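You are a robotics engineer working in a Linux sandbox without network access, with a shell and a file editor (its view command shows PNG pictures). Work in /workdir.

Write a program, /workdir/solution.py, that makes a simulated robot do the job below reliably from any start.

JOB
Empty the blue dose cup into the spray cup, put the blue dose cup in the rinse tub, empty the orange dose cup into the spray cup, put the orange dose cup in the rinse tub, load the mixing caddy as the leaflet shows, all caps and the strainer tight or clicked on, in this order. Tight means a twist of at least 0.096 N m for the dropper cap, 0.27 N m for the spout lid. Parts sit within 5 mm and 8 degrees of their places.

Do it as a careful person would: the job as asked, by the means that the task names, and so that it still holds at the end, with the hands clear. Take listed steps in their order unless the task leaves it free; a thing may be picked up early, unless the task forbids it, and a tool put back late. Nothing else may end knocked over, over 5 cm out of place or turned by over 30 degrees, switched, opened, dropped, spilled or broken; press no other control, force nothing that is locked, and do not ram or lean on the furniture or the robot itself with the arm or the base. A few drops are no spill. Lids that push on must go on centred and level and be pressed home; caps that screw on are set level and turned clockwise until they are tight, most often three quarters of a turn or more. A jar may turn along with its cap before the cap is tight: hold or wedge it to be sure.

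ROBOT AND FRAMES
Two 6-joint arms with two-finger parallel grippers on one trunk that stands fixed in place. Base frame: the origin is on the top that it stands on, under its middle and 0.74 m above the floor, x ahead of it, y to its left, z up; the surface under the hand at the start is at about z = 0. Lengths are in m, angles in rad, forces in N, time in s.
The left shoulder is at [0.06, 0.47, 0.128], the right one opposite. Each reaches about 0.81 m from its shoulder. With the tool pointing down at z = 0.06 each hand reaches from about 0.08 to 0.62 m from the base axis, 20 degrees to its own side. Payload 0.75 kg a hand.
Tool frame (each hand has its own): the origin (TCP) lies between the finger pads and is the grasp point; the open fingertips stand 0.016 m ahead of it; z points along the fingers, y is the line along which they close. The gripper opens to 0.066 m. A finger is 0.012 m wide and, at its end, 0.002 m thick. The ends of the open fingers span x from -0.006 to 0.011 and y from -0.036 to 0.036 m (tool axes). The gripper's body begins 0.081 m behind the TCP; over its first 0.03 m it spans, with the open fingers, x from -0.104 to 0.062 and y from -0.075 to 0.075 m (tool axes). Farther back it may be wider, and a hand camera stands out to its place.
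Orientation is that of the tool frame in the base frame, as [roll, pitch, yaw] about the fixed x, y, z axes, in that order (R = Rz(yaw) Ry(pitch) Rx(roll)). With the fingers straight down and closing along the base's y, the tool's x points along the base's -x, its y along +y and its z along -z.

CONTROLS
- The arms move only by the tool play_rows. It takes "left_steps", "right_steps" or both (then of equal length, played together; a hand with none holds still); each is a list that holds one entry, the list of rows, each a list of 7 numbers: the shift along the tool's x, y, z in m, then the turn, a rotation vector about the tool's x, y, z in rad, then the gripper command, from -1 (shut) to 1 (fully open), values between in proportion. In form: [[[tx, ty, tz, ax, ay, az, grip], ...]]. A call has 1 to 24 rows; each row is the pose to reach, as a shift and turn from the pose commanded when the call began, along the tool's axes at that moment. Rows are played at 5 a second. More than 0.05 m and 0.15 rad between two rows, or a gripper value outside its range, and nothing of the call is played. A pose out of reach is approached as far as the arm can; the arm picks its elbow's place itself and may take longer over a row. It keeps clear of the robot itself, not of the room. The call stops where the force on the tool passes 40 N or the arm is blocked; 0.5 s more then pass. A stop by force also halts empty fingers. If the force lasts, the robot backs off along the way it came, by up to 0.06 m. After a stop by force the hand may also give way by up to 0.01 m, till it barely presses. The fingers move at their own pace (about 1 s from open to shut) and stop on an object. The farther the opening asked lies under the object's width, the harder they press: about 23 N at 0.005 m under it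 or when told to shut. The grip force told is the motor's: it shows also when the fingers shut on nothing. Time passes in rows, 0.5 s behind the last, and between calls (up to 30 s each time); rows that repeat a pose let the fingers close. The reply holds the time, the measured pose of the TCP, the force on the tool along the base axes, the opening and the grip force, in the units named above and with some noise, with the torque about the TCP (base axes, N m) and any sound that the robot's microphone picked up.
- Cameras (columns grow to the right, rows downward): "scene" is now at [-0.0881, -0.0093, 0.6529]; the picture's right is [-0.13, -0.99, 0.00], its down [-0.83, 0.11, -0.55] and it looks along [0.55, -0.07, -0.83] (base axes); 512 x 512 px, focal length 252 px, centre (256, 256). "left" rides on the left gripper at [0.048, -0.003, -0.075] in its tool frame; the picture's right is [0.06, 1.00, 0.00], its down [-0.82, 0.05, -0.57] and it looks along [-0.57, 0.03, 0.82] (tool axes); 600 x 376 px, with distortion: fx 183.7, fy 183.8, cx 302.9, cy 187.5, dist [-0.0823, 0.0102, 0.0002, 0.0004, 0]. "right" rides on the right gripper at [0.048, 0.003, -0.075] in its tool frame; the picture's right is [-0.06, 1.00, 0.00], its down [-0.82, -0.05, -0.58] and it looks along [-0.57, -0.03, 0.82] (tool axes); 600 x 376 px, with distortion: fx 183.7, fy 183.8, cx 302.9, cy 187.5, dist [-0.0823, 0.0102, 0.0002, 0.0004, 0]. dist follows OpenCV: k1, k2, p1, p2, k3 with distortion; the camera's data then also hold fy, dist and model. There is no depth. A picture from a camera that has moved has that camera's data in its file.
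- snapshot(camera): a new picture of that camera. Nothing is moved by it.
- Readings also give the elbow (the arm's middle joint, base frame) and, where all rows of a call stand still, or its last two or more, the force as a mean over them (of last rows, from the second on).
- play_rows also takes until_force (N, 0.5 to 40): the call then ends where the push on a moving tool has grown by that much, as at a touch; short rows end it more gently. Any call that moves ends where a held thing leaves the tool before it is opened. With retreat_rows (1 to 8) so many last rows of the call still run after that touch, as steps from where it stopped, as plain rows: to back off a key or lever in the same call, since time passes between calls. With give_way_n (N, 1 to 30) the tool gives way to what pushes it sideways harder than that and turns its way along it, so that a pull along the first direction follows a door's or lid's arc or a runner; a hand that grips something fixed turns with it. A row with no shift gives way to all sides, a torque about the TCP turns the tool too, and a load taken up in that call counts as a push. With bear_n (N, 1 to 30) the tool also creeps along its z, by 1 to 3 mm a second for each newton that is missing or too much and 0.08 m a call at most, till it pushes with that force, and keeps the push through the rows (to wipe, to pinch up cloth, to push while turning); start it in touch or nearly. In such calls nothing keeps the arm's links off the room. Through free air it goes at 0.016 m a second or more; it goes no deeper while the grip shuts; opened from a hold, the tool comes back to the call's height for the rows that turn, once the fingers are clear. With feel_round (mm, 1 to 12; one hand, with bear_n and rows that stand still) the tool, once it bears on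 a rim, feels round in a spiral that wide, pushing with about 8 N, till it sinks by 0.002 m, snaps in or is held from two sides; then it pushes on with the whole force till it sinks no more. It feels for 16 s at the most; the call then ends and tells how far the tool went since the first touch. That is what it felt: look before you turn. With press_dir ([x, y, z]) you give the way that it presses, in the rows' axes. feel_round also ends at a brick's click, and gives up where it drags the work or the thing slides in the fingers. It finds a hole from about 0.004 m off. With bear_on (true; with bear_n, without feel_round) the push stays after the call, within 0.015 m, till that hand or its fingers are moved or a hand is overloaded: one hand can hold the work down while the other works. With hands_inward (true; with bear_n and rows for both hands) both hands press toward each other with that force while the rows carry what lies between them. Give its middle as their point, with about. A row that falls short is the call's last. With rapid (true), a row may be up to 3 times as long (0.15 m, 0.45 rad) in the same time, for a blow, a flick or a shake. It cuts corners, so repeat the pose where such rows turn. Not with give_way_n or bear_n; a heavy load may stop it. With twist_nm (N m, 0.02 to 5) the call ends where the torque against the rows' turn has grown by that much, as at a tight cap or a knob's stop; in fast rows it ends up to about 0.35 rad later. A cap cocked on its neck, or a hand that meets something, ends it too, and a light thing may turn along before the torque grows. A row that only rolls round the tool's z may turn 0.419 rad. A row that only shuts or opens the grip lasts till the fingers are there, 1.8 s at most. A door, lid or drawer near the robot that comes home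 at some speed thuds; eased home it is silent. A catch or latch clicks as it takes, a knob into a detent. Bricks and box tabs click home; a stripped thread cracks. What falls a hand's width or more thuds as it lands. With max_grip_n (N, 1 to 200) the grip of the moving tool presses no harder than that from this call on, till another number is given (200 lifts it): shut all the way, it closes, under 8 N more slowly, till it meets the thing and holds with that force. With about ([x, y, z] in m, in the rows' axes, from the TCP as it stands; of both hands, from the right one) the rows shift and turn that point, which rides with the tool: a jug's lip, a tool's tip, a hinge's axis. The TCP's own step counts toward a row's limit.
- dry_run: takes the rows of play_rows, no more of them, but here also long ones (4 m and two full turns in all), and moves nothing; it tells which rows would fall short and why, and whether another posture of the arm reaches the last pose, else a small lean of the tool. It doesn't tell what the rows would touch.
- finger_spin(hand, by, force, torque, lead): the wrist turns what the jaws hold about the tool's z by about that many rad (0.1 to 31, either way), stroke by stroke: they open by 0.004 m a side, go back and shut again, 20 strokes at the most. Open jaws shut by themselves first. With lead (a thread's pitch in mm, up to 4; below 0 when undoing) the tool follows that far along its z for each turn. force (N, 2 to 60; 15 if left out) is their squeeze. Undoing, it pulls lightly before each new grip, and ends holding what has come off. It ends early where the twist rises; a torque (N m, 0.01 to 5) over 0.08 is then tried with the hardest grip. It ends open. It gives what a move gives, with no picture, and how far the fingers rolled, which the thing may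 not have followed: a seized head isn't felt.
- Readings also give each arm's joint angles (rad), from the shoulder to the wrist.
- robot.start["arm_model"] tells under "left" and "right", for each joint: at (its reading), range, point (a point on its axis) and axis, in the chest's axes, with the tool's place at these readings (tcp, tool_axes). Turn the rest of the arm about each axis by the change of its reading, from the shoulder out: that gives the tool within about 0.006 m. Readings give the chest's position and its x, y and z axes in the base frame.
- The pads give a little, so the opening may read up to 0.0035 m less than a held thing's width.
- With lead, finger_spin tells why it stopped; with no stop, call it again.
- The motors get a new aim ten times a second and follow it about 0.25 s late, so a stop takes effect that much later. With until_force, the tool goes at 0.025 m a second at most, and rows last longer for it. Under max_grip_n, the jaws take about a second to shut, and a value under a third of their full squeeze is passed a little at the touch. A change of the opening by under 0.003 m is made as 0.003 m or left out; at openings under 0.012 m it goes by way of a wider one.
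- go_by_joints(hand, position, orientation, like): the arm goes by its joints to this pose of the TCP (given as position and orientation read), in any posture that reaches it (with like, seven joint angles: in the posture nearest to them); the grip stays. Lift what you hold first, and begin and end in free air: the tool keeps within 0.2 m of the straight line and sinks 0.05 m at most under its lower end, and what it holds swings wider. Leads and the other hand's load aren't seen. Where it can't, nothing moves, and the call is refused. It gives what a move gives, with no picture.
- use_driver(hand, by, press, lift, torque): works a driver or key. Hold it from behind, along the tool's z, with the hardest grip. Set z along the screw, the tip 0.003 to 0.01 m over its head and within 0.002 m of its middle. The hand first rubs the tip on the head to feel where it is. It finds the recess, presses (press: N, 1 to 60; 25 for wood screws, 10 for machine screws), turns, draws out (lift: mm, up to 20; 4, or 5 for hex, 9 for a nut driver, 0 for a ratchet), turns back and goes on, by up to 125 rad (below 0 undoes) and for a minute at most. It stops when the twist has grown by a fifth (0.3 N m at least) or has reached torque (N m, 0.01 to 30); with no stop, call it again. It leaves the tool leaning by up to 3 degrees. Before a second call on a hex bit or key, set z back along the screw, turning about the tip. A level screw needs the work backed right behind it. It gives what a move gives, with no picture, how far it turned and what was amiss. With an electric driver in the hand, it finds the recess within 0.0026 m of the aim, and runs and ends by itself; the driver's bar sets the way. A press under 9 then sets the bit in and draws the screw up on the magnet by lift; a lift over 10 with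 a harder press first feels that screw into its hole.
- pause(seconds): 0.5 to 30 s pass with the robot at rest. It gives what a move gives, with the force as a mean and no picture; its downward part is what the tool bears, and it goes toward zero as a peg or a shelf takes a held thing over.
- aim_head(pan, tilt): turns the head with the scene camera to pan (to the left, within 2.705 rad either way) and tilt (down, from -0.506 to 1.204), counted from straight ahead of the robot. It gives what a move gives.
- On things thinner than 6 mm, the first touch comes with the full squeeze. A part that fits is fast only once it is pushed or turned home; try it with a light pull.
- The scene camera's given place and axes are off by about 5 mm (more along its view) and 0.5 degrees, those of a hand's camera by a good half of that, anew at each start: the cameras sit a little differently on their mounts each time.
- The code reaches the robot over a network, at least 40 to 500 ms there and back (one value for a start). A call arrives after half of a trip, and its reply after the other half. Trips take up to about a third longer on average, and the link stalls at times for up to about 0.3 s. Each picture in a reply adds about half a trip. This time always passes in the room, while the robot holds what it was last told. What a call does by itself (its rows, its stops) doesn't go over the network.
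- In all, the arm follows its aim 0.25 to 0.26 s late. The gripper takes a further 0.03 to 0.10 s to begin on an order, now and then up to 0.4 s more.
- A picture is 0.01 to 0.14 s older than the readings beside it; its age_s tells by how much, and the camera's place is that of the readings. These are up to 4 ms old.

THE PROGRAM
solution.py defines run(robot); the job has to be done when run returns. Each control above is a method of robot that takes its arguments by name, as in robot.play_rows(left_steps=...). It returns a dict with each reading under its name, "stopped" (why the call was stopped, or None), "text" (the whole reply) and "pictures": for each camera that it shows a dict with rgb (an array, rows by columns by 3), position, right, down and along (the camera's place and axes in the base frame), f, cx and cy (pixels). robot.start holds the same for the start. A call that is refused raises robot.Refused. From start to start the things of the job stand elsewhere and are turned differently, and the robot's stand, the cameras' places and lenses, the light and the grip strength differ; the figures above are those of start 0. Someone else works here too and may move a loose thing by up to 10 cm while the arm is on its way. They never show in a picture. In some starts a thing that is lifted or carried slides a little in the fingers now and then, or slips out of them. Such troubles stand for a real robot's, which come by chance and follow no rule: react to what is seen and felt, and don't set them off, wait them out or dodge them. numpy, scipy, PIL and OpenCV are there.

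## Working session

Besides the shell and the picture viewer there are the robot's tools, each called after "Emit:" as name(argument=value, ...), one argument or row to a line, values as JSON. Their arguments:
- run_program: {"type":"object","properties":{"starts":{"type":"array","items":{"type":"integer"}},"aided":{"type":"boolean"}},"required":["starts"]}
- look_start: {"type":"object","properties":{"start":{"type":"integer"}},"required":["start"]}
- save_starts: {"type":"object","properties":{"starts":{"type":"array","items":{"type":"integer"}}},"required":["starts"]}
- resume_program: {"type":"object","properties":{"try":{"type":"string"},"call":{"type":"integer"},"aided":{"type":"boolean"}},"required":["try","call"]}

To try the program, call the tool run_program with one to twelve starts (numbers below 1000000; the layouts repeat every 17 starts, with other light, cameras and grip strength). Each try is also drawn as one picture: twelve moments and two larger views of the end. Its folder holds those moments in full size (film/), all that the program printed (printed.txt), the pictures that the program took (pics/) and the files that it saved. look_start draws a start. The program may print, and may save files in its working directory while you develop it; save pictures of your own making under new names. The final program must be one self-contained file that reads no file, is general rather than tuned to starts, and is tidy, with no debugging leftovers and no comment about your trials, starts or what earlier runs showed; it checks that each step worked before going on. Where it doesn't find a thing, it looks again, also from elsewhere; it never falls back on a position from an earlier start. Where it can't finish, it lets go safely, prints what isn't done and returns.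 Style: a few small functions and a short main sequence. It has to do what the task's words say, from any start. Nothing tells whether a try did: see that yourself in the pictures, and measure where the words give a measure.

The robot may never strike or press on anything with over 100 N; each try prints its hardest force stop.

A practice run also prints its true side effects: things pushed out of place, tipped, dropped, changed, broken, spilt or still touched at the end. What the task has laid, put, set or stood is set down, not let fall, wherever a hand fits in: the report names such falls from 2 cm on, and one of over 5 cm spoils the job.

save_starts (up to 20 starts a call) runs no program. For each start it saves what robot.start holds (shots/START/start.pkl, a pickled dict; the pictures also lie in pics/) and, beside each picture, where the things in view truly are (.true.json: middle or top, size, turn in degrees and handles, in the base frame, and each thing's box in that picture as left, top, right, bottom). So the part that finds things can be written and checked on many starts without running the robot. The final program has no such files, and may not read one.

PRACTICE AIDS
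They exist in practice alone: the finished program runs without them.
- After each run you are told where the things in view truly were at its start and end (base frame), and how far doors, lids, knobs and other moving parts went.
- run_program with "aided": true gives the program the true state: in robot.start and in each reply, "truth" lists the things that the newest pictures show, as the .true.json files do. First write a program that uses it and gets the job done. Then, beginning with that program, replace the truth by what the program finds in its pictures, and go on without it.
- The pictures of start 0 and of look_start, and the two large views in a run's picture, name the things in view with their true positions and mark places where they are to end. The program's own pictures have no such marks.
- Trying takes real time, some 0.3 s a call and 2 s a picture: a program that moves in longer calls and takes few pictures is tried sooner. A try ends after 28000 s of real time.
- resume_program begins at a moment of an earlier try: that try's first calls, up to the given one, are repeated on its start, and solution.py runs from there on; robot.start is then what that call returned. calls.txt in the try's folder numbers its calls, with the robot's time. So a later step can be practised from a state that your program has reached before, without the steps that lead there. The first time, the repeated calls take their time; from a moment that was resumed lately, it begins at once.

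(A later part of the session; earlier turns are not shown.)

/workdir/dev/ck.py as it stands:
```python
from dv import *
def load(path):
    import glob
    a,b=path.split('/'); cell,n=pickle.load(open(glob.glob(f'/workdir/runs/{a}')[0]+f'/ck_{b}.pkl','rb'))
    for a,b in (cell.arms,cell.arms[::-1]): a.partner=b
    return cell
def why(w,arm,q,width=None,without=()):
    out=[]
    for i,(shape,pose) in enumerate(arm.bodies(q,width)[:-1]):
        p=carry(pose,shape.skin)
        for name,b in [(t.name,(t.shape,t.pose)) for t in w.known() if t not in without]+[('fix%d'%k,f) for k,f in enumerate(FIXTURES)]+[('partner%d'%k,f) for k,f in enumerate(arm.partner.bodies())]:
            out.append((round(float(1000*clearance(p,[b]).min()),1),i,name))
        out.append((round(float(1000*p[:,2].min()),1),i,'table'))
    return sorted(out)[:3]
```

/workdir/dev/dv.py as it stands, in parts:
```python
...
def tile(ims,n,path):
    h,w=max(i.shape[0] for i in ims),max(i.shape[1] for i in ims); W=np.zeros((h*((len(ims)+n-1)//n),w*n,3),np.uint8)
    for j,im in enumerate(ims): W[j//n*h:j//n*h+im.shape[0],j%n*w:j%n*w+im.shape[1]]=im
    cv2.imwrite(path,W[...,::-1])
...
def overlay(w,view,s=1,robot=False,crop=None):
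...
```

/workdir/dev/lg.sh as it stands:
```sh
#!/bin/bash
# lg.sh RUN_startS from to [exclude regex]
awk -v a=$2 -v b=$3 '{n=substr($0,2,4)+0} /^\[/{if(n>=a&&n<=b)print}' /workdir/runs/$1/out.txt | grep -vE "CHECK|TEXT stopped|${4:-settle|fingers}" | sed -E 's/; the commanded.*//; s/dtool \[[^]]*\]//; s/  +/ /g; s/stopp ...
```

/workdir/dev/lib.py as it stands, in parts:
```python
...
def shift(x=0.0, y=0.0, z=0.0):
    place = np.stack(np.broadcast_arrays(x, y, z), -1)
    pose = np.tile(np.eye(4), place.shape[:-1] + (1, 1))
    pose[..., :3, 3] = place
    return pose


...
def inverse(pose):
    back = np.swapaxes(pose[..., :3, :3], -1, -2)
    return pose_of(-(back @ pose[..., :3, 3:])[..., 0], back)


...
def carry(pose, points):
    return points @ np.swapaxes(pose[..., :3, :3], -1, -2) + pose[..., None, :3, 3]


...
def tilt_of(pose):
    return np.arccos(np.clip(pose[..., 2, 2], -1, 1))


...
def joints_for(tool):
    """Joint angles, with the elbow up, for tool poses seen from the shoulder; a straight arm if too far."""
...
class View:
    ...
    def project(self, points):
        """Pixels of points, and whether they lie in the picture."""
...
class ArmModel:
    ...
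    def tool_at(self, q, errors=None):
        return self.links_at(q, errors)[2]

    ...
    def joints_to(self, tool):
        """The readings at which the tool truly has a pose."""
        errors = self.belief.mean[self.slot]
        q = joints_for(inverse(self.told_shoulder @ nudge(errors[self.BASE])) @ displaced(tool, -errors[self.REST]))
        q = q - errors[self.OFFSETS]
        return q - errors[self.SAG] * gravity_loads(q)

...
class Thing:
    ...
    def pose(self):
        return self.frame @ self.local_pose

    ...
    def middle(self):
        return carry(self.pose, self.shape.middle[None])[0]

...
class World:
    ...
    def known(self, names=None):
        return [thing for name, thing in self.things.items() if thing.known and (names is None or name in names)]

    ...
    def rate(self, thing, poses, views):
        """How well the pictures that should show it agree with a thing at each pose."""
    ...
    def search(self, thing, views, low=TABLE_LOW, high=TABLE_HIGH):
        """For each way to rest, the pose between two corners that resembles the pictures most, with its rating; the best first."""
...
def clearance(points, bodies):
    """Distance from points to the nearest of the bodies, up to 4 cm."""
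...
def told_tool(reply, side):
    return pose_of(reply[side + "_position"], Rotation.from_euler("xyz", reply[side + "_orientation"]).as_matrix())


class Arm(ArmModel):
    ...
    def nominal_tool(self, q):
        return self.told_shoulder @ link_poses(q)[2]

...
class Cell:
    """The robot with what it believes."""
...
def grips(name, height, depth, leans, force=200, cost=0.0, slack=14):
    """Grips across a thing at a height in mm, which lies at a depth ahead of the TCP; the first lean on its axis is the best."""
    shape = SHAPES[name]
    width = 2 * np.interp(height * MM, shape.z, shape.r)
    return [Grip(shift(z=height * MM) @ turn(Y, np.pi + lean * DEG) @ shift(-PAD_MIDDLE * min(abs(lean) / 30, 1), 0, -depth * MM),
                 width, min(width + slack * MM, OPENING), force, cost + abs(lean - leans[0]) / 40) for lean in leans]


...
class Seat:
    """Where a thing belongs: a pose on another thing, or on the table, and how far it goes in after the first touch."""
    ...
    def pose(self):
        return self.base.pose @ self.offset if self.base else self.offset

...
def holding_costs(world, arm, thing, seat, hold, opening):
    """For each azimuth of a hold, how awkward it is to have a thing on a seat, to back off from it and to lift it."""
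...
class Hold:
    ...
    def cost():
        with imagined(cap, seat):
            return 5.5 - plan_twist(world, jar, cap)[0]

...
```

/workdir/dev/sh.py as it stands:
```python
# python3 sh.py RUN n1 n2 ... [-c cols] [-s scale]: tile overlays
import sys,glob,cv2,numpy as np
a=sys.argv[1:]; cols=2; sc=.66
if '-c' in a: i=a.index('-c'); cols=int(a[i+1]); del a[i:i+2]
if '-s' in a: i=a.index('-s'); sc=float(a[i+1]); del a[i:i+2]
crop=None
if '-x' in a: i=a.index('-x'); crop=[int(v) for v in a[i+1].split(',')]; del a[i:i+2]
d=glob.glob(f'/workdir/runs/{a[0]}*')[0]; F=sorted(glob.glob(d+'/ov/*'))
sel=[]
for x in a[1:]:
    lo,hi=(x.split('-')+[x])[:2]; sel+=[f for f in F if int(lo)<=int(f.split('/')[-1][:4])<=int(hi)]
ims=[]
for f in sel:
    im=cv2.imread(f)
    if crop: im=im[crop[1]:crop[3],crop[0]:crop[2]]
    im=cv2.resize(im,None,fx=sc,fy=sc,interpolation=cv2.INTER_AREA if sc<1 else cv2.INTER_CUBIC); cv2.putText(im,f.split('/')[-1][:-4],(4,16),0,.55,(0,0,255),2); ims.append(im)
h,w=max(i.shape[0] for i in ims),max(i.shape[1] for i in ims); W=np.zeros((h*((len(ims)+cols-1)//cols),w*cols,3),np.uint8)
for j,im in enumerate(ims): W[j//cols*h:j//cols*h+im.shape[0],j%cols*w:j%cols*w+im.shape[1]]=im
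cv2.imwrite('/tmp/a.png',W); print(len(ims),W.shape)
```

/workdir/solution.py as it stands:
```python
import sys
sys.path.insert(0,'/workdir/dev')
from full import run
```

View /tmp/a.png

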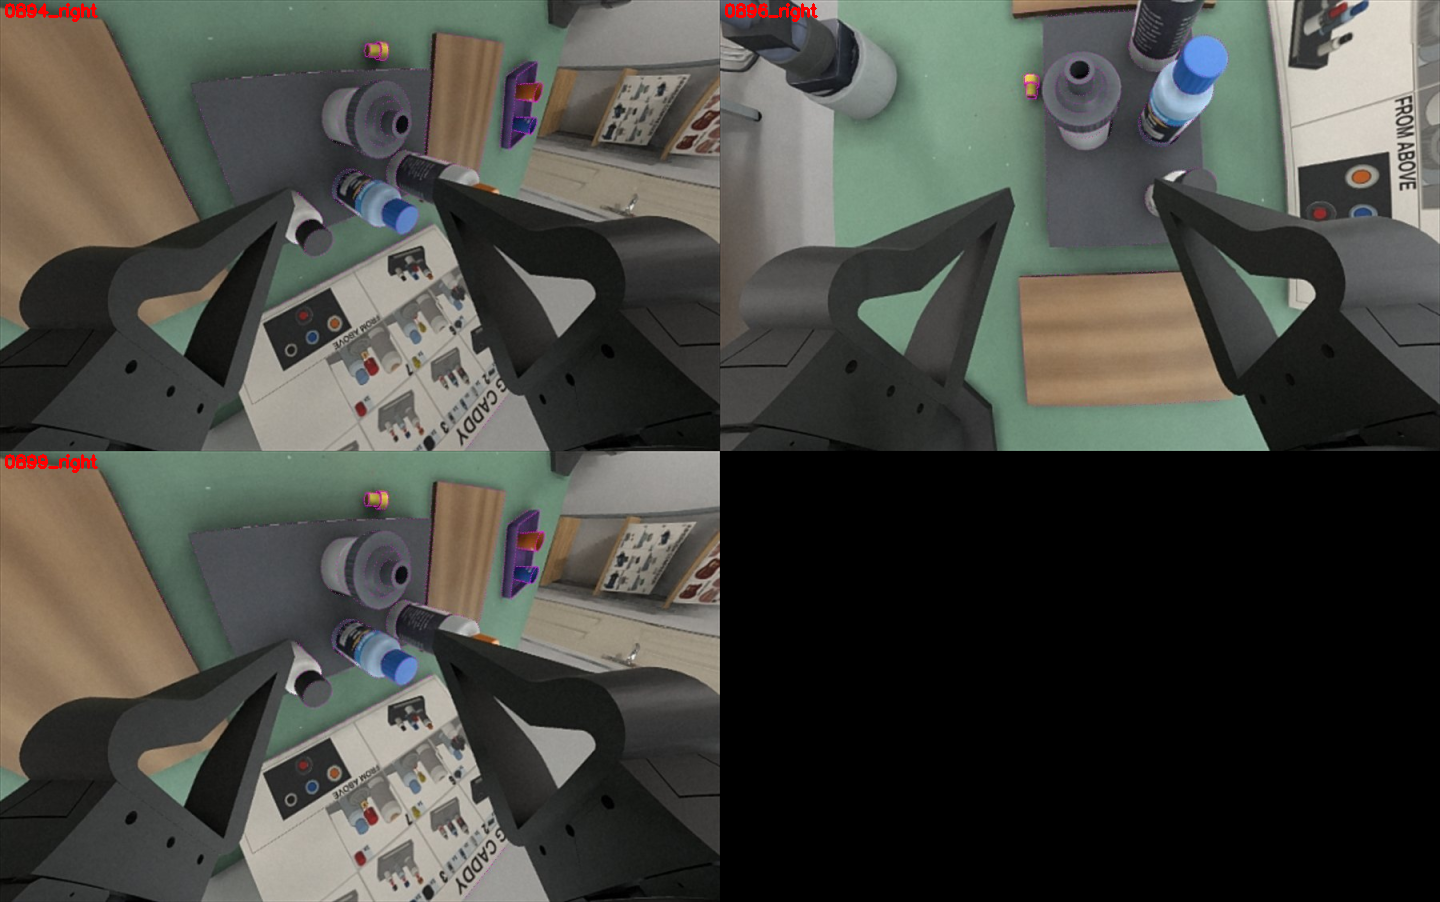

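```bash
cd /workdir/dev; grep -E "orange cap|ora_cap" /workdir/runs/037_start8/out.txt | sed -E 's/dtool \[[^]]*\]//; s/  +/ /g' | cut -c1-170 | head -48; ls /workdir/runs/037_start8/views
```

```text
[ 97] find orange cap
[ 138] reconsidered orange cap [0. 0. 0.] 0 -> [ 0.316 -0.53 0.014] 91
[ 138] inspect orange cap
[ 140] look right ora_cap:42(3.7,2.2)
[ 142] look right ora_dos:0 ora_cap:40
[ 146] look left ora_cap:61(1.2,0.1)
[ 167] look right ora_cap:42
[ 183] reconsidered orange cap [ 0.314 -0.533 0.015] 91 -> [ 0.188 -0.704 0. ] 0
[ 183] inspect orange cap
[ 185] look right ora_cap:36
[ 187] look right ora_cap:24
[ 187] reconsidered orange cap [ 0.188 -0.704 0. ] 0 -> [ 0.19 -0.687 0.015] 91
[ 188] TROUBLE the orange cap is nowhere to be seen
[ 188] FOUND caddy:[ 0.289 -0.096 0.016],0 cup_boa:[0.289 0.155 0.004],0 bot_boa:[ 0.288 -0.337 0.004],0 rin_tub:[0.28 0.314 0.011],0 leafl:[ 0.598 -0.093 0.133],0 reduc:
[ 188] GAPS reduc:[-3.8 -3.4 -0.6],0/0.2 gloss:[-2.3 -2.8 -0.4],0/0.0 paint:[-1.8 -2.4 -0. ],0/0.1 spr_cup:[-2.5 -4.9 -0.7],0/0.2 blu_dos:[-5.8 -5.6 0.1],0/0.3 ora_dos:[-
[ 363] look left reduc:91 ora_cap:32
[ 413] look right paint:85 ora_cap:42(1.2,0.1)
[ 415] look right paint:86 ora_cap:46
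[ 419] look right paint:88 ora_cap:40
[ 429] look left paint:84 ora_cap:39
[ 445] STEP 7 screw the orange cap on the reducer real 967
[ 445] pick orange cap hold(right,grip(w29,l45),1)
[ 445] approach orange cap hold(right,grip(w29,l45),1)
[ 448] look right ora_cap:7
[ 448] TROUBLE the orange cap is not where it was
[ 454] find orange cap
[ 454] inspect orange cap
[ 457] look right ora_cap:26
[ 459] look right ora_cap:44
[ 459] reconsidered orange cap [ 0.189 -0.689 0.014] 91 -> [ 0.19 -0.705 -0. ] 0
[ 463] look right ora_cap:36
[ 465] look right ora_cap:39
[ 468] look right ora_cap:47(1.1,0.0)
[ 470] look right ora_cap:21
[ 470] reconsidered orange cap [ 0.19 -0.704 -0. ] 0 -> [ 0.186 -0.687 0.014] 89
[ 470] inspect orange cap
[ 472] look right ora_cap:30
[ 474] look right ora_cap:28
[ 474] reconsidered orange cap [ 0.186 -0.687 0.014] 89 -> [ 0.185 -0.682 0.015] 88
[ 478] look left ora_dos:15 ora_cap:27
[ 483] look left ora_dos:40 ora_cap:36
[ 487] look left ora_cap:26
[ 493] look left ora_cap:26
[ 498] look right ora_cap:35
[ 513] inspect orange cap
[ 515] look right ora_cap:57(8.3,13.1)
[ 517] look right ora_cap:22
[ 522] look left ora_dos:15 ora_cap:45
1004_orange cap.pkl
138_orange cap.pkl
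183_orange cap.pkl
470_orange cap.pkl
513_orange cap.pkl
557_orange cap.pkl
582_orange cap.pkl
625_orange cap.pkl
666_orange cap.pkl
691_orange cap.pkl
733_orange cap.pkl
776_orange cap.pkl
801_orange cap.pkl
845_orange cap.pkl
893_orange cap.pkl
917_orange cap.pkl
959_orange cap.pkl
```

```bash
cd /workdir/dev; W=200 ./lg.sh 037_start3 755 768; echo ...; W=200 ./lg.sh 037_start3 855 900; echo ...;  W=200 ./lg.sh 037_start3 937 1052 'settle|fingers|lower'
```

```text
[ 755] -> True
[ 755] let_go spout lid spray cup
[ 759] look left spo_lid:96
[ 763] screw_on spray cup spout lid
[ 763] plan_twist (1.478,hold(right,grip(w52,l-70),1),hold(left,grip(w60,l-0),7))
[ 763] approach spray cup hold(right,grip(w52,l-70),1)
[ 765] TEXT right hand out of reach, approached as far as the arm can: row 2 (row 2: the arm would meet the robot's body; short by 0.016 m and 0.0 rad)
[ 766] TROUBLE the right arm was stopped: out of reach
[ 766] recover keep_load=1
[ 767] TEXT right hand out of reach, approached as far as the arm can: row 1 (row 1: the arm would meet the robot's body; short by 0.007 m and 0.035 rad)
...
[ 859] STOPPED row 3 (right hand): the torque grew by the amount asked
[ 862] look right spo_lid:90
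[ 862] stroke 3 grip(w60,l-10) resisted True cap [258.2 -57.5 98. ] tilt 0.6 ([0.257, -0.058, 0.098], -59.0, 1, [0.08, 0.115]) ([0.257, -0.059, 0.05], 127.0, 1, [0.009, 0.092])
[ 867] look right spo_lid:58
[ 873] look left cap_pai:49 spr_cup:92(4.9,3.5) spo_lid:76(3.2,0.6)
[ 875] STEP 15 keep the spray cup in the caddy real 1737
[ 875] pick capped spray cup hold(right,grip(w20,l-0),1)
[ 875] approach capped spray cup hold(right,grip(w20,l-0),1)
[ 877] look right cap_pai:79(1.4,1.0) cap_spr:41(5.8,7.8)
[ 881] look right cap_spr:27
[ 881] TROUBLE the capped spray cup is not where it was
[ 881] recover keep_load=1
[ 882] find caddy
[ 882] inspect caddy
[ 884] look right cap_spr:30
[ 886] look right cap_spr:24
[ 886] -> bool
[ 886] find capped spray cup
[ 886] inspect capped spray cup
[ 888] look right cap_spr:35
[ 890] look right cap_spr:28
[ 890] reconsidered capped spray cup [ 0.262 -0.054 0.014] 9 -> [ 0.258 -0.058 0.008] 0
[ 890] -> bool
[ 891] STEP 16 click the strainer in real 1770
[ 891] pick strainer hold(left,grip(w17,l45),1)
[ 891] approach strainer hold(left,grip(w17,l45),1)
[ 893] look left strai:98
[ 896] look left strai:93
...
[ 937] STEP 17 click the dust cap on real 1832
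[ 937] pick dust cap hold(left,grip(w27,l-12),1)
[ 937] approach dust cap hold(left,grip(w27,l-12),1)
[ 939] look left dus_cap:97
[ 943] look left dus_cap:96
[ 951] look left dus_cap:88(1.3,0.3)
[ 951] set_down dust cap seat(capped spray cup,[ 0.258 -0.058 0.105])
[ 953] look left cap_spr:81 dus_cap:96
[ 961] look right dus_cap:92 strai:96(1.1,0.2)
[ 964] -> False
[ 966] look left cap_spr:84 dus_cap:95
[ 974] look right cap_pai:42 dus_cap:95
[ 980] -> False
[ 982] look left cap_spr:84 dus_cap:85
[ 985] look right dus_cap:97
[ 993] -> False
[ 995] look left cap_spr:84 dus_cap:85
[ 997] look right dus_cap:97
[1005] -> False
[1007] look left cap_spr:84 dus_cap:86
[1014] look right dus_cap:97
[1022] -> False
[1024] look left cap_spr:85 dus_cap:84
[1029] look right dus_cap:96
[1037] -> False
[1039] look left cap_spr:84 dus_cap:84
[1041] look right dus_cap:100
[1049] -> False
[1050] TROUBLE the dust cap does not go onto its place
[1050] recover keep_load=1
```

```bash
cd /workdir/dev; export OMP_NUM_THREADS=1; W=200 ./lg.sh 037_start3 918 936 'fingers'; W=200 ./lg.sh 037_start3 953 966 'fingers';  W=200 ./lg.sh 037_start3 1050 1125 'settle|fingers'; cat > l8.py <<'E'
from ck import *
c,t,views=pickle.load(open('/workdir/runs/037_start8/views/138_orange cap.pkl','rb')); w=c.world
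for a,b in (c.arms,c.arms[::-1]): a.partner=b
P=np.array([[.503,-.362,0.0]]); t.known=False
true=shift(.506,-.359,0)
print('rate true',w.rate(t,true[None],views),'rate found',w.rate(t,t.pose[None],views))
print([ (p[:3,3].round(3),round(r,2)) for p,r in w.search(t,views)])
print([ (p[:3,3].round(3),round(r,2)) for p,r in w.search(t,views,P[0,:2]-.03,P[0,:2]+.03)])
for x in w.known(): print(x.name,x.middle.round(3),round(tilt_of(x.pose)/DEG))
ims=[]
for v in views:
    if v.project(true[None,:3,3])[1][0]: ims.append(overlay(w,v,crop=(true[:3,3]+UP*.01,.05,260)))
tile(ims,6,'/tmp/a.png')
E
python3 l8.py
```

```text
[ 919] -> True
[ 919] let_go strainer capped spray cup
[ 923] look left strai:95
[ 925] press strainer function
[ 927] look right strai:93(1.0,0.2)
[ 933] settle right calls 6 err [ 1.1 0.5 -1.2] [ 1. -0. -3.]
[ 934] TEXT heard: snap
[ 953] look left cap_spr:81 dus_cap:96
[ 959] settle left calls 6 err [ 0.1 1.4 -0.9] [-3. -2. -1.]
[ 961] look right dus_cap:92 strai:96(1.1,0.2)
[ 961] lower dust cap seat(capped spray cup,[ 0.257 -0.058 0.105])
[ 963] settle left calls 2 err [-0.5 0.2 -0.5] [ 1. -1. -0.]
[ 964] -> False
[ 966] look left cap_spr:84 dus_cap:95
[1050] TROUBLE the dust cap does not go onto its place
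[1050] recover keep_load=1
[1053] look left dus_cap:86(0.9,1.6)
[1055] find capped spray cup
[1055] inspect capped spray cup
[1057] look right 
[1060] look right 
[1060] -> bool
[1062] set_down dust cap seat(capped spray cup,[ 0.258 -0.059 0.105])
[1065] look left cap_spr:82 dus_cap:96
[1068] look right dus_cap:97
[1068] lower dust cap seat(capped spray cup,[ 0.257 -0.058 0.105])
[1072] -> False
[1074] look left cap_spr:87 dus_cap:95
[1082] look right dus_cap:94
[1082] lower dust cap seat(capped spray cup,[ 0.257 -0.059 0.105])
[1090] -> False
[1092] look left cap_spr:88 dus_cap:92
[1099] look right dus_cap:99
[1099] lower dust cap seat(capped spray cup,[ 0.257 -0.059 0.105])
[1108] -> True
[1108] let_go dust cap capped spray cup
[1112] look left dus_cap:98
[1115] press dust cap function
[1117] look right dus_cap:97
[1124] TEXT heard: snap
rate true [0.1877] rate found [0.2381]
[(array([ 0.331, -0.543,  0.015]), np.float64(0.33))]
[]
caddy [ 0.288 -0.096  0.016] 0
cup board [0.289 0.155 0.004] 0
bottle board [ 0.288 -0.337  0.004] 0
rinse tub [0.28  0.314 0.011] 0
leaflet [ 0.598 -0.093  0.133] 0
reducer [ 0.429 -0.065  0.075] 0
gloss [ 0.285 -0.375  0.067] 0
paint [ 0.186 -0.472  0.049] 0
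spray cup [ 0.157 -0.037  0.042] 0
blue dose cup [0.537 0.211 0.022] 0
orange dose cup [0.079 0.132 0.022] 0
spout lid [0.159 0.151 0.025] 16
blue cap [ 0.197 -0.291  0.017] 0
black cap [0.431 0.023 0.01 ] 0
dust cap [0.31  0.207 0.022] 0
strainer [0.387 0.073 0.016] 81
```

View /tmp/a.png

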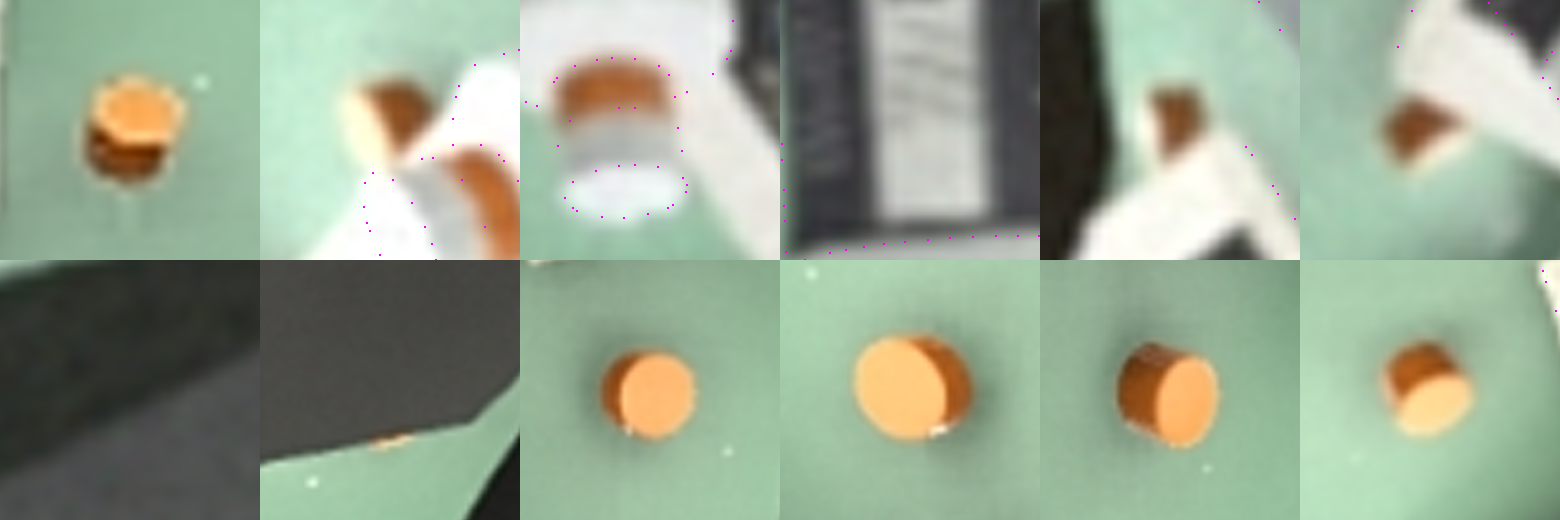

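```bash
cd /workdir/dev; export OMP_NUM_THREADS=1; cat > l9.py <<'E'
from ck import *
L=pickle.load(open('/workdir/runs/037_start3/log.pkl','rb'))
for i in list(range(953,982))+list(range(1099,1110)):
    n,k,r=L[i]
    t={x['name']:x for x in r.get('truth') or [] if isinstance(x,dict)}
    rows=k.get('left_steps')
    print(i,n[:4],k.get('camera',''),'' if not rows else np.round(np.array(rows[0][-1][:3])*1000,1),r.get('left_position'),r.get('left_contact_force'),*[(a[:6],t[a].get('centre'),t[a].get('tilt')) for a in ('dust cap','paint strainer','spout lid') if a in t and n=='snapshot'])
E
python3 l9.py; python3 sh.py 037_start3 961 974 985 1099 -c 4 -s 1.2 -x 290,130,610,450; ls ../shots | tr '\n' ' '
```

```text
953 snap left  None None ('dust c', [0.258, -0.061, 0.156], 1) ('paint ', [0.257, -0.059, 0.111], 0) ('spout ', [0.257, -0.059, 0.097], 0)
954 play  [ 4.9 -1.2 13.6] [0.2582, -0.0572, 0.155] [4.0, -13.2, 4.4]
955 play  [-0.2  0.4 -0.3] [0.2614, -0.0563, 0.154] [4.6, -10.8, 1.9]
956 play  [-0.1 -0.5 -0.5] [0.2569, -0.0572, 0.1622] [0.4, -1.3, 1.1]
957 play  [0.1 0.8 1.9] [0.2612, -0.0557, 0.1589] [-3.6, 10.3, -3.9]
958 play  [-0.4 -0.6  0.3] [0.2596, -0.0576, 0.1539] [-0.7, -0.7, -1.8]
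959 play  [ 0.   0.2 -0.7] [0.2608, -0.0562, 0.157] [-3.7, 10.6, -5.4]
960 play   [0.2598, -0.0568, 0.1579] [-0.1, 1.5, -0.6]
961 snap right  None None ('dust c', [0.257, -0.059, 0.145], 1) ('paint ', [0.257, -0.059, 0.111], 0) ('spout ', [0.257, -0.059, 0.097], 0)
962 play  [ 0.2 -0.5  3.8] [0.2614, -0.0585, 0.1526] [3.6, -8.0, 1.0]
963 play  [ 0.5 -0.3 -0.1] [0.2601, -0.0577, 0.1532] [-0.1, 2.2, -2.0]
964 play  [ 1.5 -0.3  7.5] [0.259, -0.0569, 0.1508] [-5.0, 11.6, -5.2]
965 play  [ -2.    0.4 -10.8] [0.26, -0.056, 0.1548] [-2.7, 6.9, -4.4]
966 snap left  None None ('dust c', [0.257, -0.058, 0.142], 1) ('paint ', [0.257, -0.059, 0.111], 0) ('spout ', [0.257, -0.059, 0.097], 0)
967 play  [-0.8 -0.3 -0.4] [0.2602, -0.0571, 0.1598] [-3.9, 11.1, -4.2]
968 play  [ 0.4 -0.2  0.5] [0.2593, -0.0584, 0.158] [0.9, -2.6, 0.3]
969 play  [0.2 0.2 0.5] [0.2621, -0.0576, 0.1585] [2.0, -6.2, 2.6]
970 play  [ 0.3 -0.5  0.6] [0.2583, -0.0579, 0.1529] [-0.8, 0.7, -2.6]
971 play  [-0.3  0.5 -1. ] [0.2593, -0.0575, 0.1574] [1.2, -2.9, 1.2]
972 play   [0.2596, -0.0576, 0.1573] [1.4, -2.6, 0.4]
973 play   [0.2597, -0.0576, 0.1573] [0.6, -2.0, 1.0]
974 snap right  None None ('dust c', [0.257, -0.06, 0.145], 1) ('paint ', [0.257, -0.059, 0.111], 0) ('spout ', [0.257, -0.059, 0.097], 0)
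975 play  [0.7 0.2 4.3] [0.2602, -0.0577, 0.1488] [3.7, -10.6, 2.0]
976 play  [-0.2 -0.  -1.1] [0.2605, -0.0572, 0.1533] [-1.3, 2.9, -0.7]
977 play  [-0.   0.   0.3] [0.2596, -0.0575, 0.1513] [1.1, -3.2, 1.1]
978 play  [-0.2  0.1 -0.3] [0.2602, -0.0574, 0.1517] [-2.2, 6.6, -4.1]
979 play  [ 1.4 -0.4  7.3] [0.2606, -0.0588, 0.1467] [1.3, -1.9, -0.5]
980 play  [ 1.6 -0.3  8.8] [0.2605, -0.0585, 0.1398] [-0.2, 2.5, 1.0]
981 play  [ -3.6   0.7 -19.7] [0.2592, -0.0572, 0.1564] [-3.0, 9.1, -5.8]
1099 snap right  None None ('dust c', [0.258, -0.061, 0.146], 1) ('paint ', [0.257, -0.059, 0.111], 0) ('spout ', [0.257, -0.059, 0.097], 0)
1100 play  [ 1.5 -1.1  4.3] [0.2592, -0.0576, 0.1489] [4.1, -10.7, 2.2]
1101 play  [ 0.1 -0.  -1.1] [0.2586, -0.0569, 0.1528] [1.1, -7.0, 2.2]
1102 play  [ 0.2 -0.   0.1] [0.259, -0.0563, 0.151] [5.1, -12.5, 3.8]
1103 play  [-0.1  0.  -0.3] [0.2586, -0.0558, 0.1563] [-4.1, 9.2, -4.2]
1104 play  [ 0.2 -0.   1.2] [0.2585, -0.0557, 0.1517] [-1.5, 2.1, -2.3]
1105 play  [ 0.3 -0.   0.5] [0.2586, -0.056, 0.1506] [-3.7, 8.8, -4.9]
1106 play  [1.4 0.  6.9] [0.2589, -0.0566, 0.1441] [-4.2, 8.0, -2.8]
1107 play  [ 2.  -0.2  8.8] [0.2589, -0.0563, 0.1368] [-4.3, 11.0, -4.1]
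1108 play  [ 1.3 -0.1  5.8] [0.2592, -0.0573, 0.1271] [-0.1, -0.2, 1.8]
1109 play  [-0.3  0.1  2.7] [0.2592, -0.0575, 0.128] [-4.8, 12.2, -4.2]
4 (384, 1536, 3)
0 1 10 11 12 13 14 15 16 2 3 4 5 6 7 8 9 
```

View /tmp/a.png

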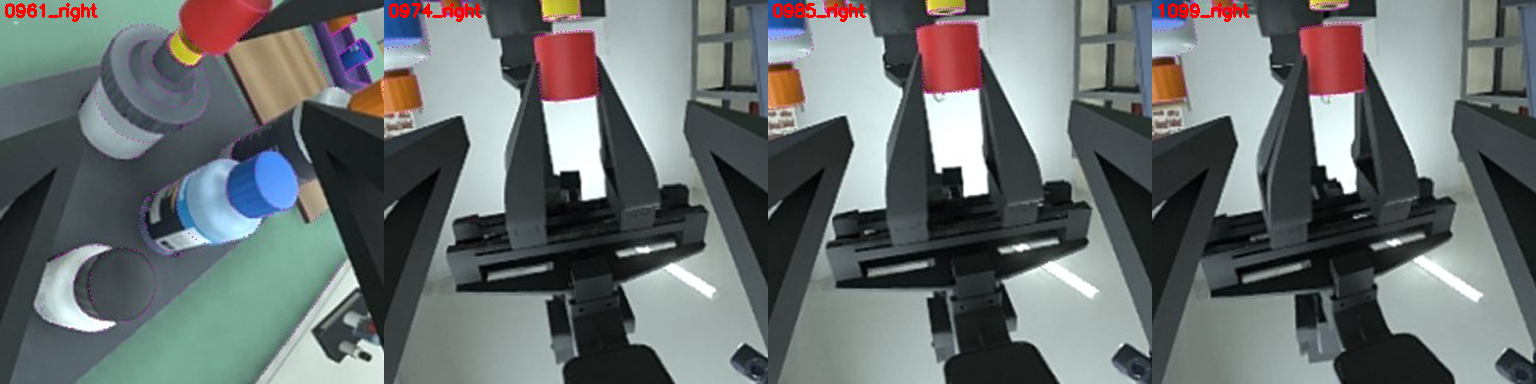

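```bash
cd /workdir/dev; export OMP_NUM_THREADS=1; cat > l10.py <<'E'
from ck import *
import glob,re
for run in ('037_start1','037_start6','037_start3'):
    L=pickle.load(open(f'/workdir/runs/{run}/log.pkl','rb')); c=load(run+'/end'); arm=c.arms[1]; e=c.world.belief.mean[arm.slot]
    for i,(n,k,r) in enumerate(L):
        if "robot's body" in r.get('text',''):
            T=told_tool(r,'right'); half=r['right_width']/2; out=[]
            for j,(shape,pose) in enumerate([(s,T@shift(y=sg*half)) for sg,s in FINGERS]+[(s,T) for s in HAND_BLOCKS]):
                p=carry(pose,shape.skin); d=np.array([clearance(p,[f]) for f in FIXTURES]); a,b=np.unravel_index(d.argmin(),d.shape)
                out.append((round(1000*d.min()),j,int(a),(1000*(p[b]-(.06,-.47,0))).round().astype(int).tolist()))
            print(run,i,re.search(r'row \d+: the arm.*?rad',r['text']).group(0)[-30:],(1000*(T[:3,3]-(.06,-.47,0))).round(),T[:3,2].round(2),T[:3,1].round(2),round(half*2000),sorted(out)[:2],'true-nom',(1000*(arm.tool_at(joints_for(inverse(arm.told_shoulder)@T))-T)[:3,3]).round())
E
python3 l10.py | cut -c1-260
```

```text
037_start1 260 short by 0.008 m and 0.017 rad [142.  51.  46.] [-0.28 -0.07 -0.96] [-0.95 -0.12  0.29] 46 [(26, 4, 1, [96, 19, 143]), (33, 0, 1, [114, 36, 39])] true-nom [-7.  0.  3.]
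037_start1 276 short by 0.011 m and 0.017 rad [141.  50.  46.] [-0.29 -0.07 -0.95] [-0.95 -0.13  0.3 ] 46 [(26, 4, 1, [96, 19, 143]), (32, 0, 1, [113, 35, 39])] true-nom [-7.  0.  3.]
037_start1 289 ; short by 0.005 m and 0.0 rad [127.  89.  49.] [-0.03 -0.43 -0.9 ] [-0.98 -0.16  0.11] 46 [(33, 4, 1, [61, 85, 138]), (36, 0, 1, [101, 80, 36])] true-nom [-7. -5.  2.]
037_start1 299 ; short by 0.003 m and 0.0 rad [128.  88.  48.] [-0.03 -0.43 -0.9 ] [-0.98 -0.16  0.11] 46 [(33, 4, 1, [62, 84, 137]), (35, 0, 1, [102, 80, 35])] true-nom [-7. -5.  2.]
037_start1 309 ; short by 0.006 m and 0.0 rad [141.  52.  52.] [-0.3  -0.08 -0.95] [-0.94 -0.12  0.31] 46 [(27, 4, 1, [97, 21, 149]), (38, 0, 1, [115, 44, 44])] true-nom [-7.  0.  3.]
037_start1 319 ; short by 0.004 m and 0.0 rad [128.  87.  48.] [-0.03 -0.43 -0.9 ] [-0.98 -0.15  0.11] 46 [(33, 4, 1, [62, 84, 138]), (35, 0, 1, [101, 79, 35])] true-nom [-7. -5.  2.]
037_start6 305 ; short by 0.005 m and 0.0 rad [ 83. 127.  58.] [ 0.01 -0.19 -0.98] [-0.01  0.98 -0.19] 46 [(16, 4, 1, [56, 68, 148]), (33, 2, 1, [59, 86, 112])] true-nom [-2.  3. -1.]
037_start6 319 ; short by 0.005 m and 0.0 rad [ 82. 129.  59.] [ 0.   -0.19 -0.98] [-0.    0.98 -0.19] 46 [(16, 4, 1, [54, 70, 149]), (33, 2, 1, [57, 88, 112])] true-nom [-2.  3. -1.]
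037_start6 333 ; short by 0.007 m and 0.0 rad [ 82. 126.  60.] [ 0.   -0.19 -0.98] [-0.01  0.98 -0.19] 46 [(15, 4, 1, [55, 67, 150]), (32, 2, 1, [58, 86, 114])] true-nom [-2.  3. -1.]
037_start6 350 y; short by 0.01 m and 0.0 rad [ 81. 128.  62.] [ 0.   -0.19 -0.98] [-0.01  0.98 -0.19] 46 [(15, 4, 1, [53, 69, 152]), (32, 2, 1, [56, 87, 115])] true-nom [-2.  3. -1.]
037_start6 367 y; short by 0.01 m and 0.0 rad [ 81. 127.  63.] [ 0.   -0.19 -0.98] [-0.01  0.98 -0.19] 46 [(15, 4, 1, [54, 68, 153]), (32, 2, 1, [57, 86, 117])] true-nom [-2.  3. -1.]
037_start6 386 ; short by 0.003 m and 0.0 rad [ 99. 126.  39.] [ 0.   -0.19 -0.98] [-0.01  0.98 -0.19] 46 [(26, 4, 1, [71, 67, 129]), (32, 2, 1, [89, 97, 29])] true-nom [-2.  3. -1.]
037_start3 765 ; short by 0.016 m and 0.0 rad [140. 448. 122.] [ 0.86 -0.41 -0.3 ] [0.44 0.9  0.05] 66 [(3, 9, 3, [-52, 501, 143]), (40, 0, 0, [124, 497, 160])] true-nom [ 3. -7. -6.]
037_start3 767 short by 0.007 m and 0.035 rad [140. 448. 119.] [ 0.86 -0.41 -0.3 ] [0.44 0.9  0.05] 66 [(3, 9, 3, [-52, 501, 141]), (40, 0, 0, [124, 497, 156])] true-nom [ 3. -7. -6.]
037_start3 770 short by 0.019 m and 0.017 rad [140. 448. 115.] [ 0.86 -0.41 -0.3 ] [0.44 0.9  0.04] 66 [(2, 9, 3, [-52, 501, 137]), (40, 0, 0, [124, 497, 152])] true-nom [ 3. -7. -5.]
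```

```bash
cd /workdir/dev; export OMP_NUM_THREADS=1; cat > pr1.py <<'E'
from ck import *
def cands():
    out=[]
    for ckp in ('037_start1/6','037_start6/6'):
        c=load(ckp); w=c.world; t=w['paint']; arm=w.arms[1]
        for h in (14,30,46,62,88):
          for g in grips('paint',h,9 if h<80 else 4,(45,-45,60,-60,75,-75,90,-90,105,-105,120,-120,135,-135),slack=8):
            tools=t.pose@AZIMUTHS@g.pose; cost=holding_costs(w,arm,t,Seat(None,t.pose),g.pose,g.opening)
            for i in np.nonzero(np.isfinite(cost))[0]:
                out.append((ckp,h,round(np.arctan2(-g.pose[0,2],-g.pose[2,2])/DEG),round(tools[i,2,1],2),round(cost[i],1),g.opening,arm.nominal_tool(arm.joints_to(np.array([tools[i]@shift(z=-.12),tools[i]])))))
    return out
def run(robot):
    cell=Cell(robot); arm=cell.arms[1]; res=[]
    C=pickle.load(open('/workdir/dev/cands.pkl','rb'))
    for x in C:
        rows=np.c_[gap(arm.nominal_tool(arm.command),x[-1]),np.full(2,2*x[-2]/OPENING-1)]
        try: r=robot.dry_run(right_steps=[rows.tolist()]); s=r['text']
        except robot.Refused as e: s='REFUSED '+str(e)
        res.append((x,s))
    pickle.dump(res,open('res.pkl','wb')); print({k:str(v)[:300] for k,v in r.items()})
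if __name__=='__main__':
    C=cands(); print(len(C)); pickle.dump(C,open('cands.pkl','wb'))
E
python3 pr1.py; printf "import sys\nsys.path.insert(0,'/workdir/dev')\nfrom pr1 import run\n" > ../solution.py
```

```text
151
```

Emit:
run_program(
  starts=[1],
  aided=true,
)

```text
start 1: the program ran to its end; ended at 37 s after 153 calls; force stops 0; side effects: none; picture: runs/038_start1/film.png
truly, at the start (base frame, m): blue dose cup middle [0.462, 0.207, 0.022], turned 156.0 degrees; spray cup middle [0.31, 0.237, 0.049], turned 90.0 degrees; rinse tub inside top [0.25, 0.396, 0.004], turned -78.0 degrees; orange dose cup middle [0.395, 0.167, 0.03], turned -44.0 degrees; mixing caddy middle [0.288, -0.061, 0.016], turned -92.0 degrees; reducer dropper middle [0.42, -0.137, 0.074], turned 80.0 degrees; gloss dropper middle [0.283, -0.328, 0.067], turned -90.0 degrees; paint dropper middle [0.189, -0.425, 0.017], turned -169.0 degrees; dropper cap middle [0.417, -0.352, 0.015], turned -46.0 degrees; dropper cap middle [0.195, -0.245, 0.018], turned 90.0 degrees; dropper cap middle [0.408, -0.271, 0.018], turned -152.0 degrees; spout lid middle [0.102, -0.059, 0.017], turned -117.0 degrees; paint strainer middle [0.374, 0.309, 0.007], turned -61.0 degrees; dust cap middle [0.011, 0.19, 0.014], turned -40.0 degrees; polishing cloth middle [0.288, -0.574, 0.017], its own corners [[0.296, -0.583, 0.001], [0.341, -0.489, 0.001], [0.314, -0.502, 0.034], [0.214, -0.706, 0.001]], 26% lying open; cup board middle [0.286, 0.2, 0.004], turned -90.0 degrees
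truly, at the end (base frame, m): blue dose cup middle [0.462, 0.207, 0.022], turned 156.0 degrees; spray cup middle [0.31, 0.237, 0.049], turned 90.0 degrees; rinse tub inside top [0.25, 0.396, 0.004], turned -78.0 degrees; orange dose cup middle [0.395, 0.167, 0.03], turned -44.0 degrees; mixing caddy middle [0.288, -0.061, 0.016], turned -92.0 degrees; reducer dropper middle [0.42, -0.137, 0.074], turned 80.0 degrees; gloss dropper middle [0.283, -0.328, 0.067], turned -90.0 degrees; paint dropper middle [0.189, -0.425, 0.017], turned -169.0 degrees; dropper cap middle [0.417, -0.352, 0.015], turned -46.0 degrees; dropper cap middle [0.195, -0.245, 0.018], turned 90.0 degrees; dropper cap middle [0.408, -0.271, 0.018], turned -152.0 degrees; spout lid middle [0.102, -0.059, 0.017], turned -117.0 degrees; paint strainer middle [0.374, 0.309, 0.007], turned -61.0 degrees; dust cap middle [0.011, 0.19, 0.014], turned -40.0 degrees; polishing cloth middle [0.288, -0.574, 0.017], its own corners [[0.296, -0.583, 0.001], [0.341, -0.489, 0.001], [0.314, -0.502, 0.034], [0.214, -0.706, 0.001]], 26% lying open; cup board middle [0.286, 0.2, 0.004], turned -90.0 degrees
{'stopped': 'None', 'text': "right hand would fall short: row 2 (row 2: the arm would meet the robot's body; short by 0.063 m and 0.0 rad; no clear posture reaches the last pose from here)", 'right hand would fall short': "row 2 (row 2: the arm would meet the robot's body; short by 0.063 m and 0.0 rad; no clear posture reaches the last pose from here)", 'truth': "[{'name': 'blue dose cup', 'centre': [0.462, 0.207, 0.022], 'size': [0.035, 0.035, 0.044], 'yaw': 156.0, 'tilt': 0, 'foot_top_z': [0.0, 0.044]}, {'name': 'spray cup', 'centre': [0.31, 0.237, 0.049], 'size': [0.052, 0.052, 0.082], 'yaw': 90.0, 'tilt': 0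, 'foot_top_z': [0.008, 0.09]}, {'name': 'rinse ", 'pictures': '{}'}
```

```bash
cd /workdir; ls; ls src dev | head -100; wc -l src/*.py; cat solution.py
```

```text
bak
dev
pics
runs
shots
solution.py
src
start0
view
dev:
D.pkl
P0.pkl
W0.pkl
X.pkl
__pycache__
a1.py
a2.py
a3.py
a4.py
a5.py
a6.py
a7.py
b1.py
b2.py
b3.py
b4.py
b5.py
build.py
c1.py
c2.py
c3.py
c4.py
c5.py
cad0.py
cands.pkl
cfg.json
ck.py
d1.py
d2.py
d3.py
d4.py
dv.py
e1.py
e10.py
e11.py
e12.py
e2.py
e3.py
e4.py
e5.py
e6.py
e7.py
e8.py
e9.py
ed.py
edit1.py
edit2.py
edit3.py
f1.py
full.py
g1.py
g2.py
g3.py
h1.py
kin0.py
l1.py
l10.py
l2.py
l3.py
l4.py
l5.py
l6.py
l7.py
l8.py
l9.py
lay.py
leaf.pkl
lg.sh
lib.py
mask_left.npy
mask_right.npy
mock.py
pal.pkl
pr1.py
s1.py
sh.py
su.sh
survey0.py
t1.py
tr.py
v1.py
v2.py
vis0.py

src:
p1_geometry.py
p2_shapes.py
p2b_things.py
p3_vision.py
p4_world.py
p5_motion.py
p6_looking.py
p7_handling.py
p8_closing.py
p9_job.py
   149 src/p1_geometry.py
   186 src/p2_shapes.py
    73 src/p2b_things.py
   171 src/p3_vision.py
   489 src/p4_world.py
   212 src/p5_motion.py
   156 src/p6_looking.py
   397 src/p7_handling.py
   192 src/p8_closing.py
   120 src/p9_job.py
  2145 total
import sys
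sys.path.insert(0,'/workdir/dev')
from pr1 import run
```

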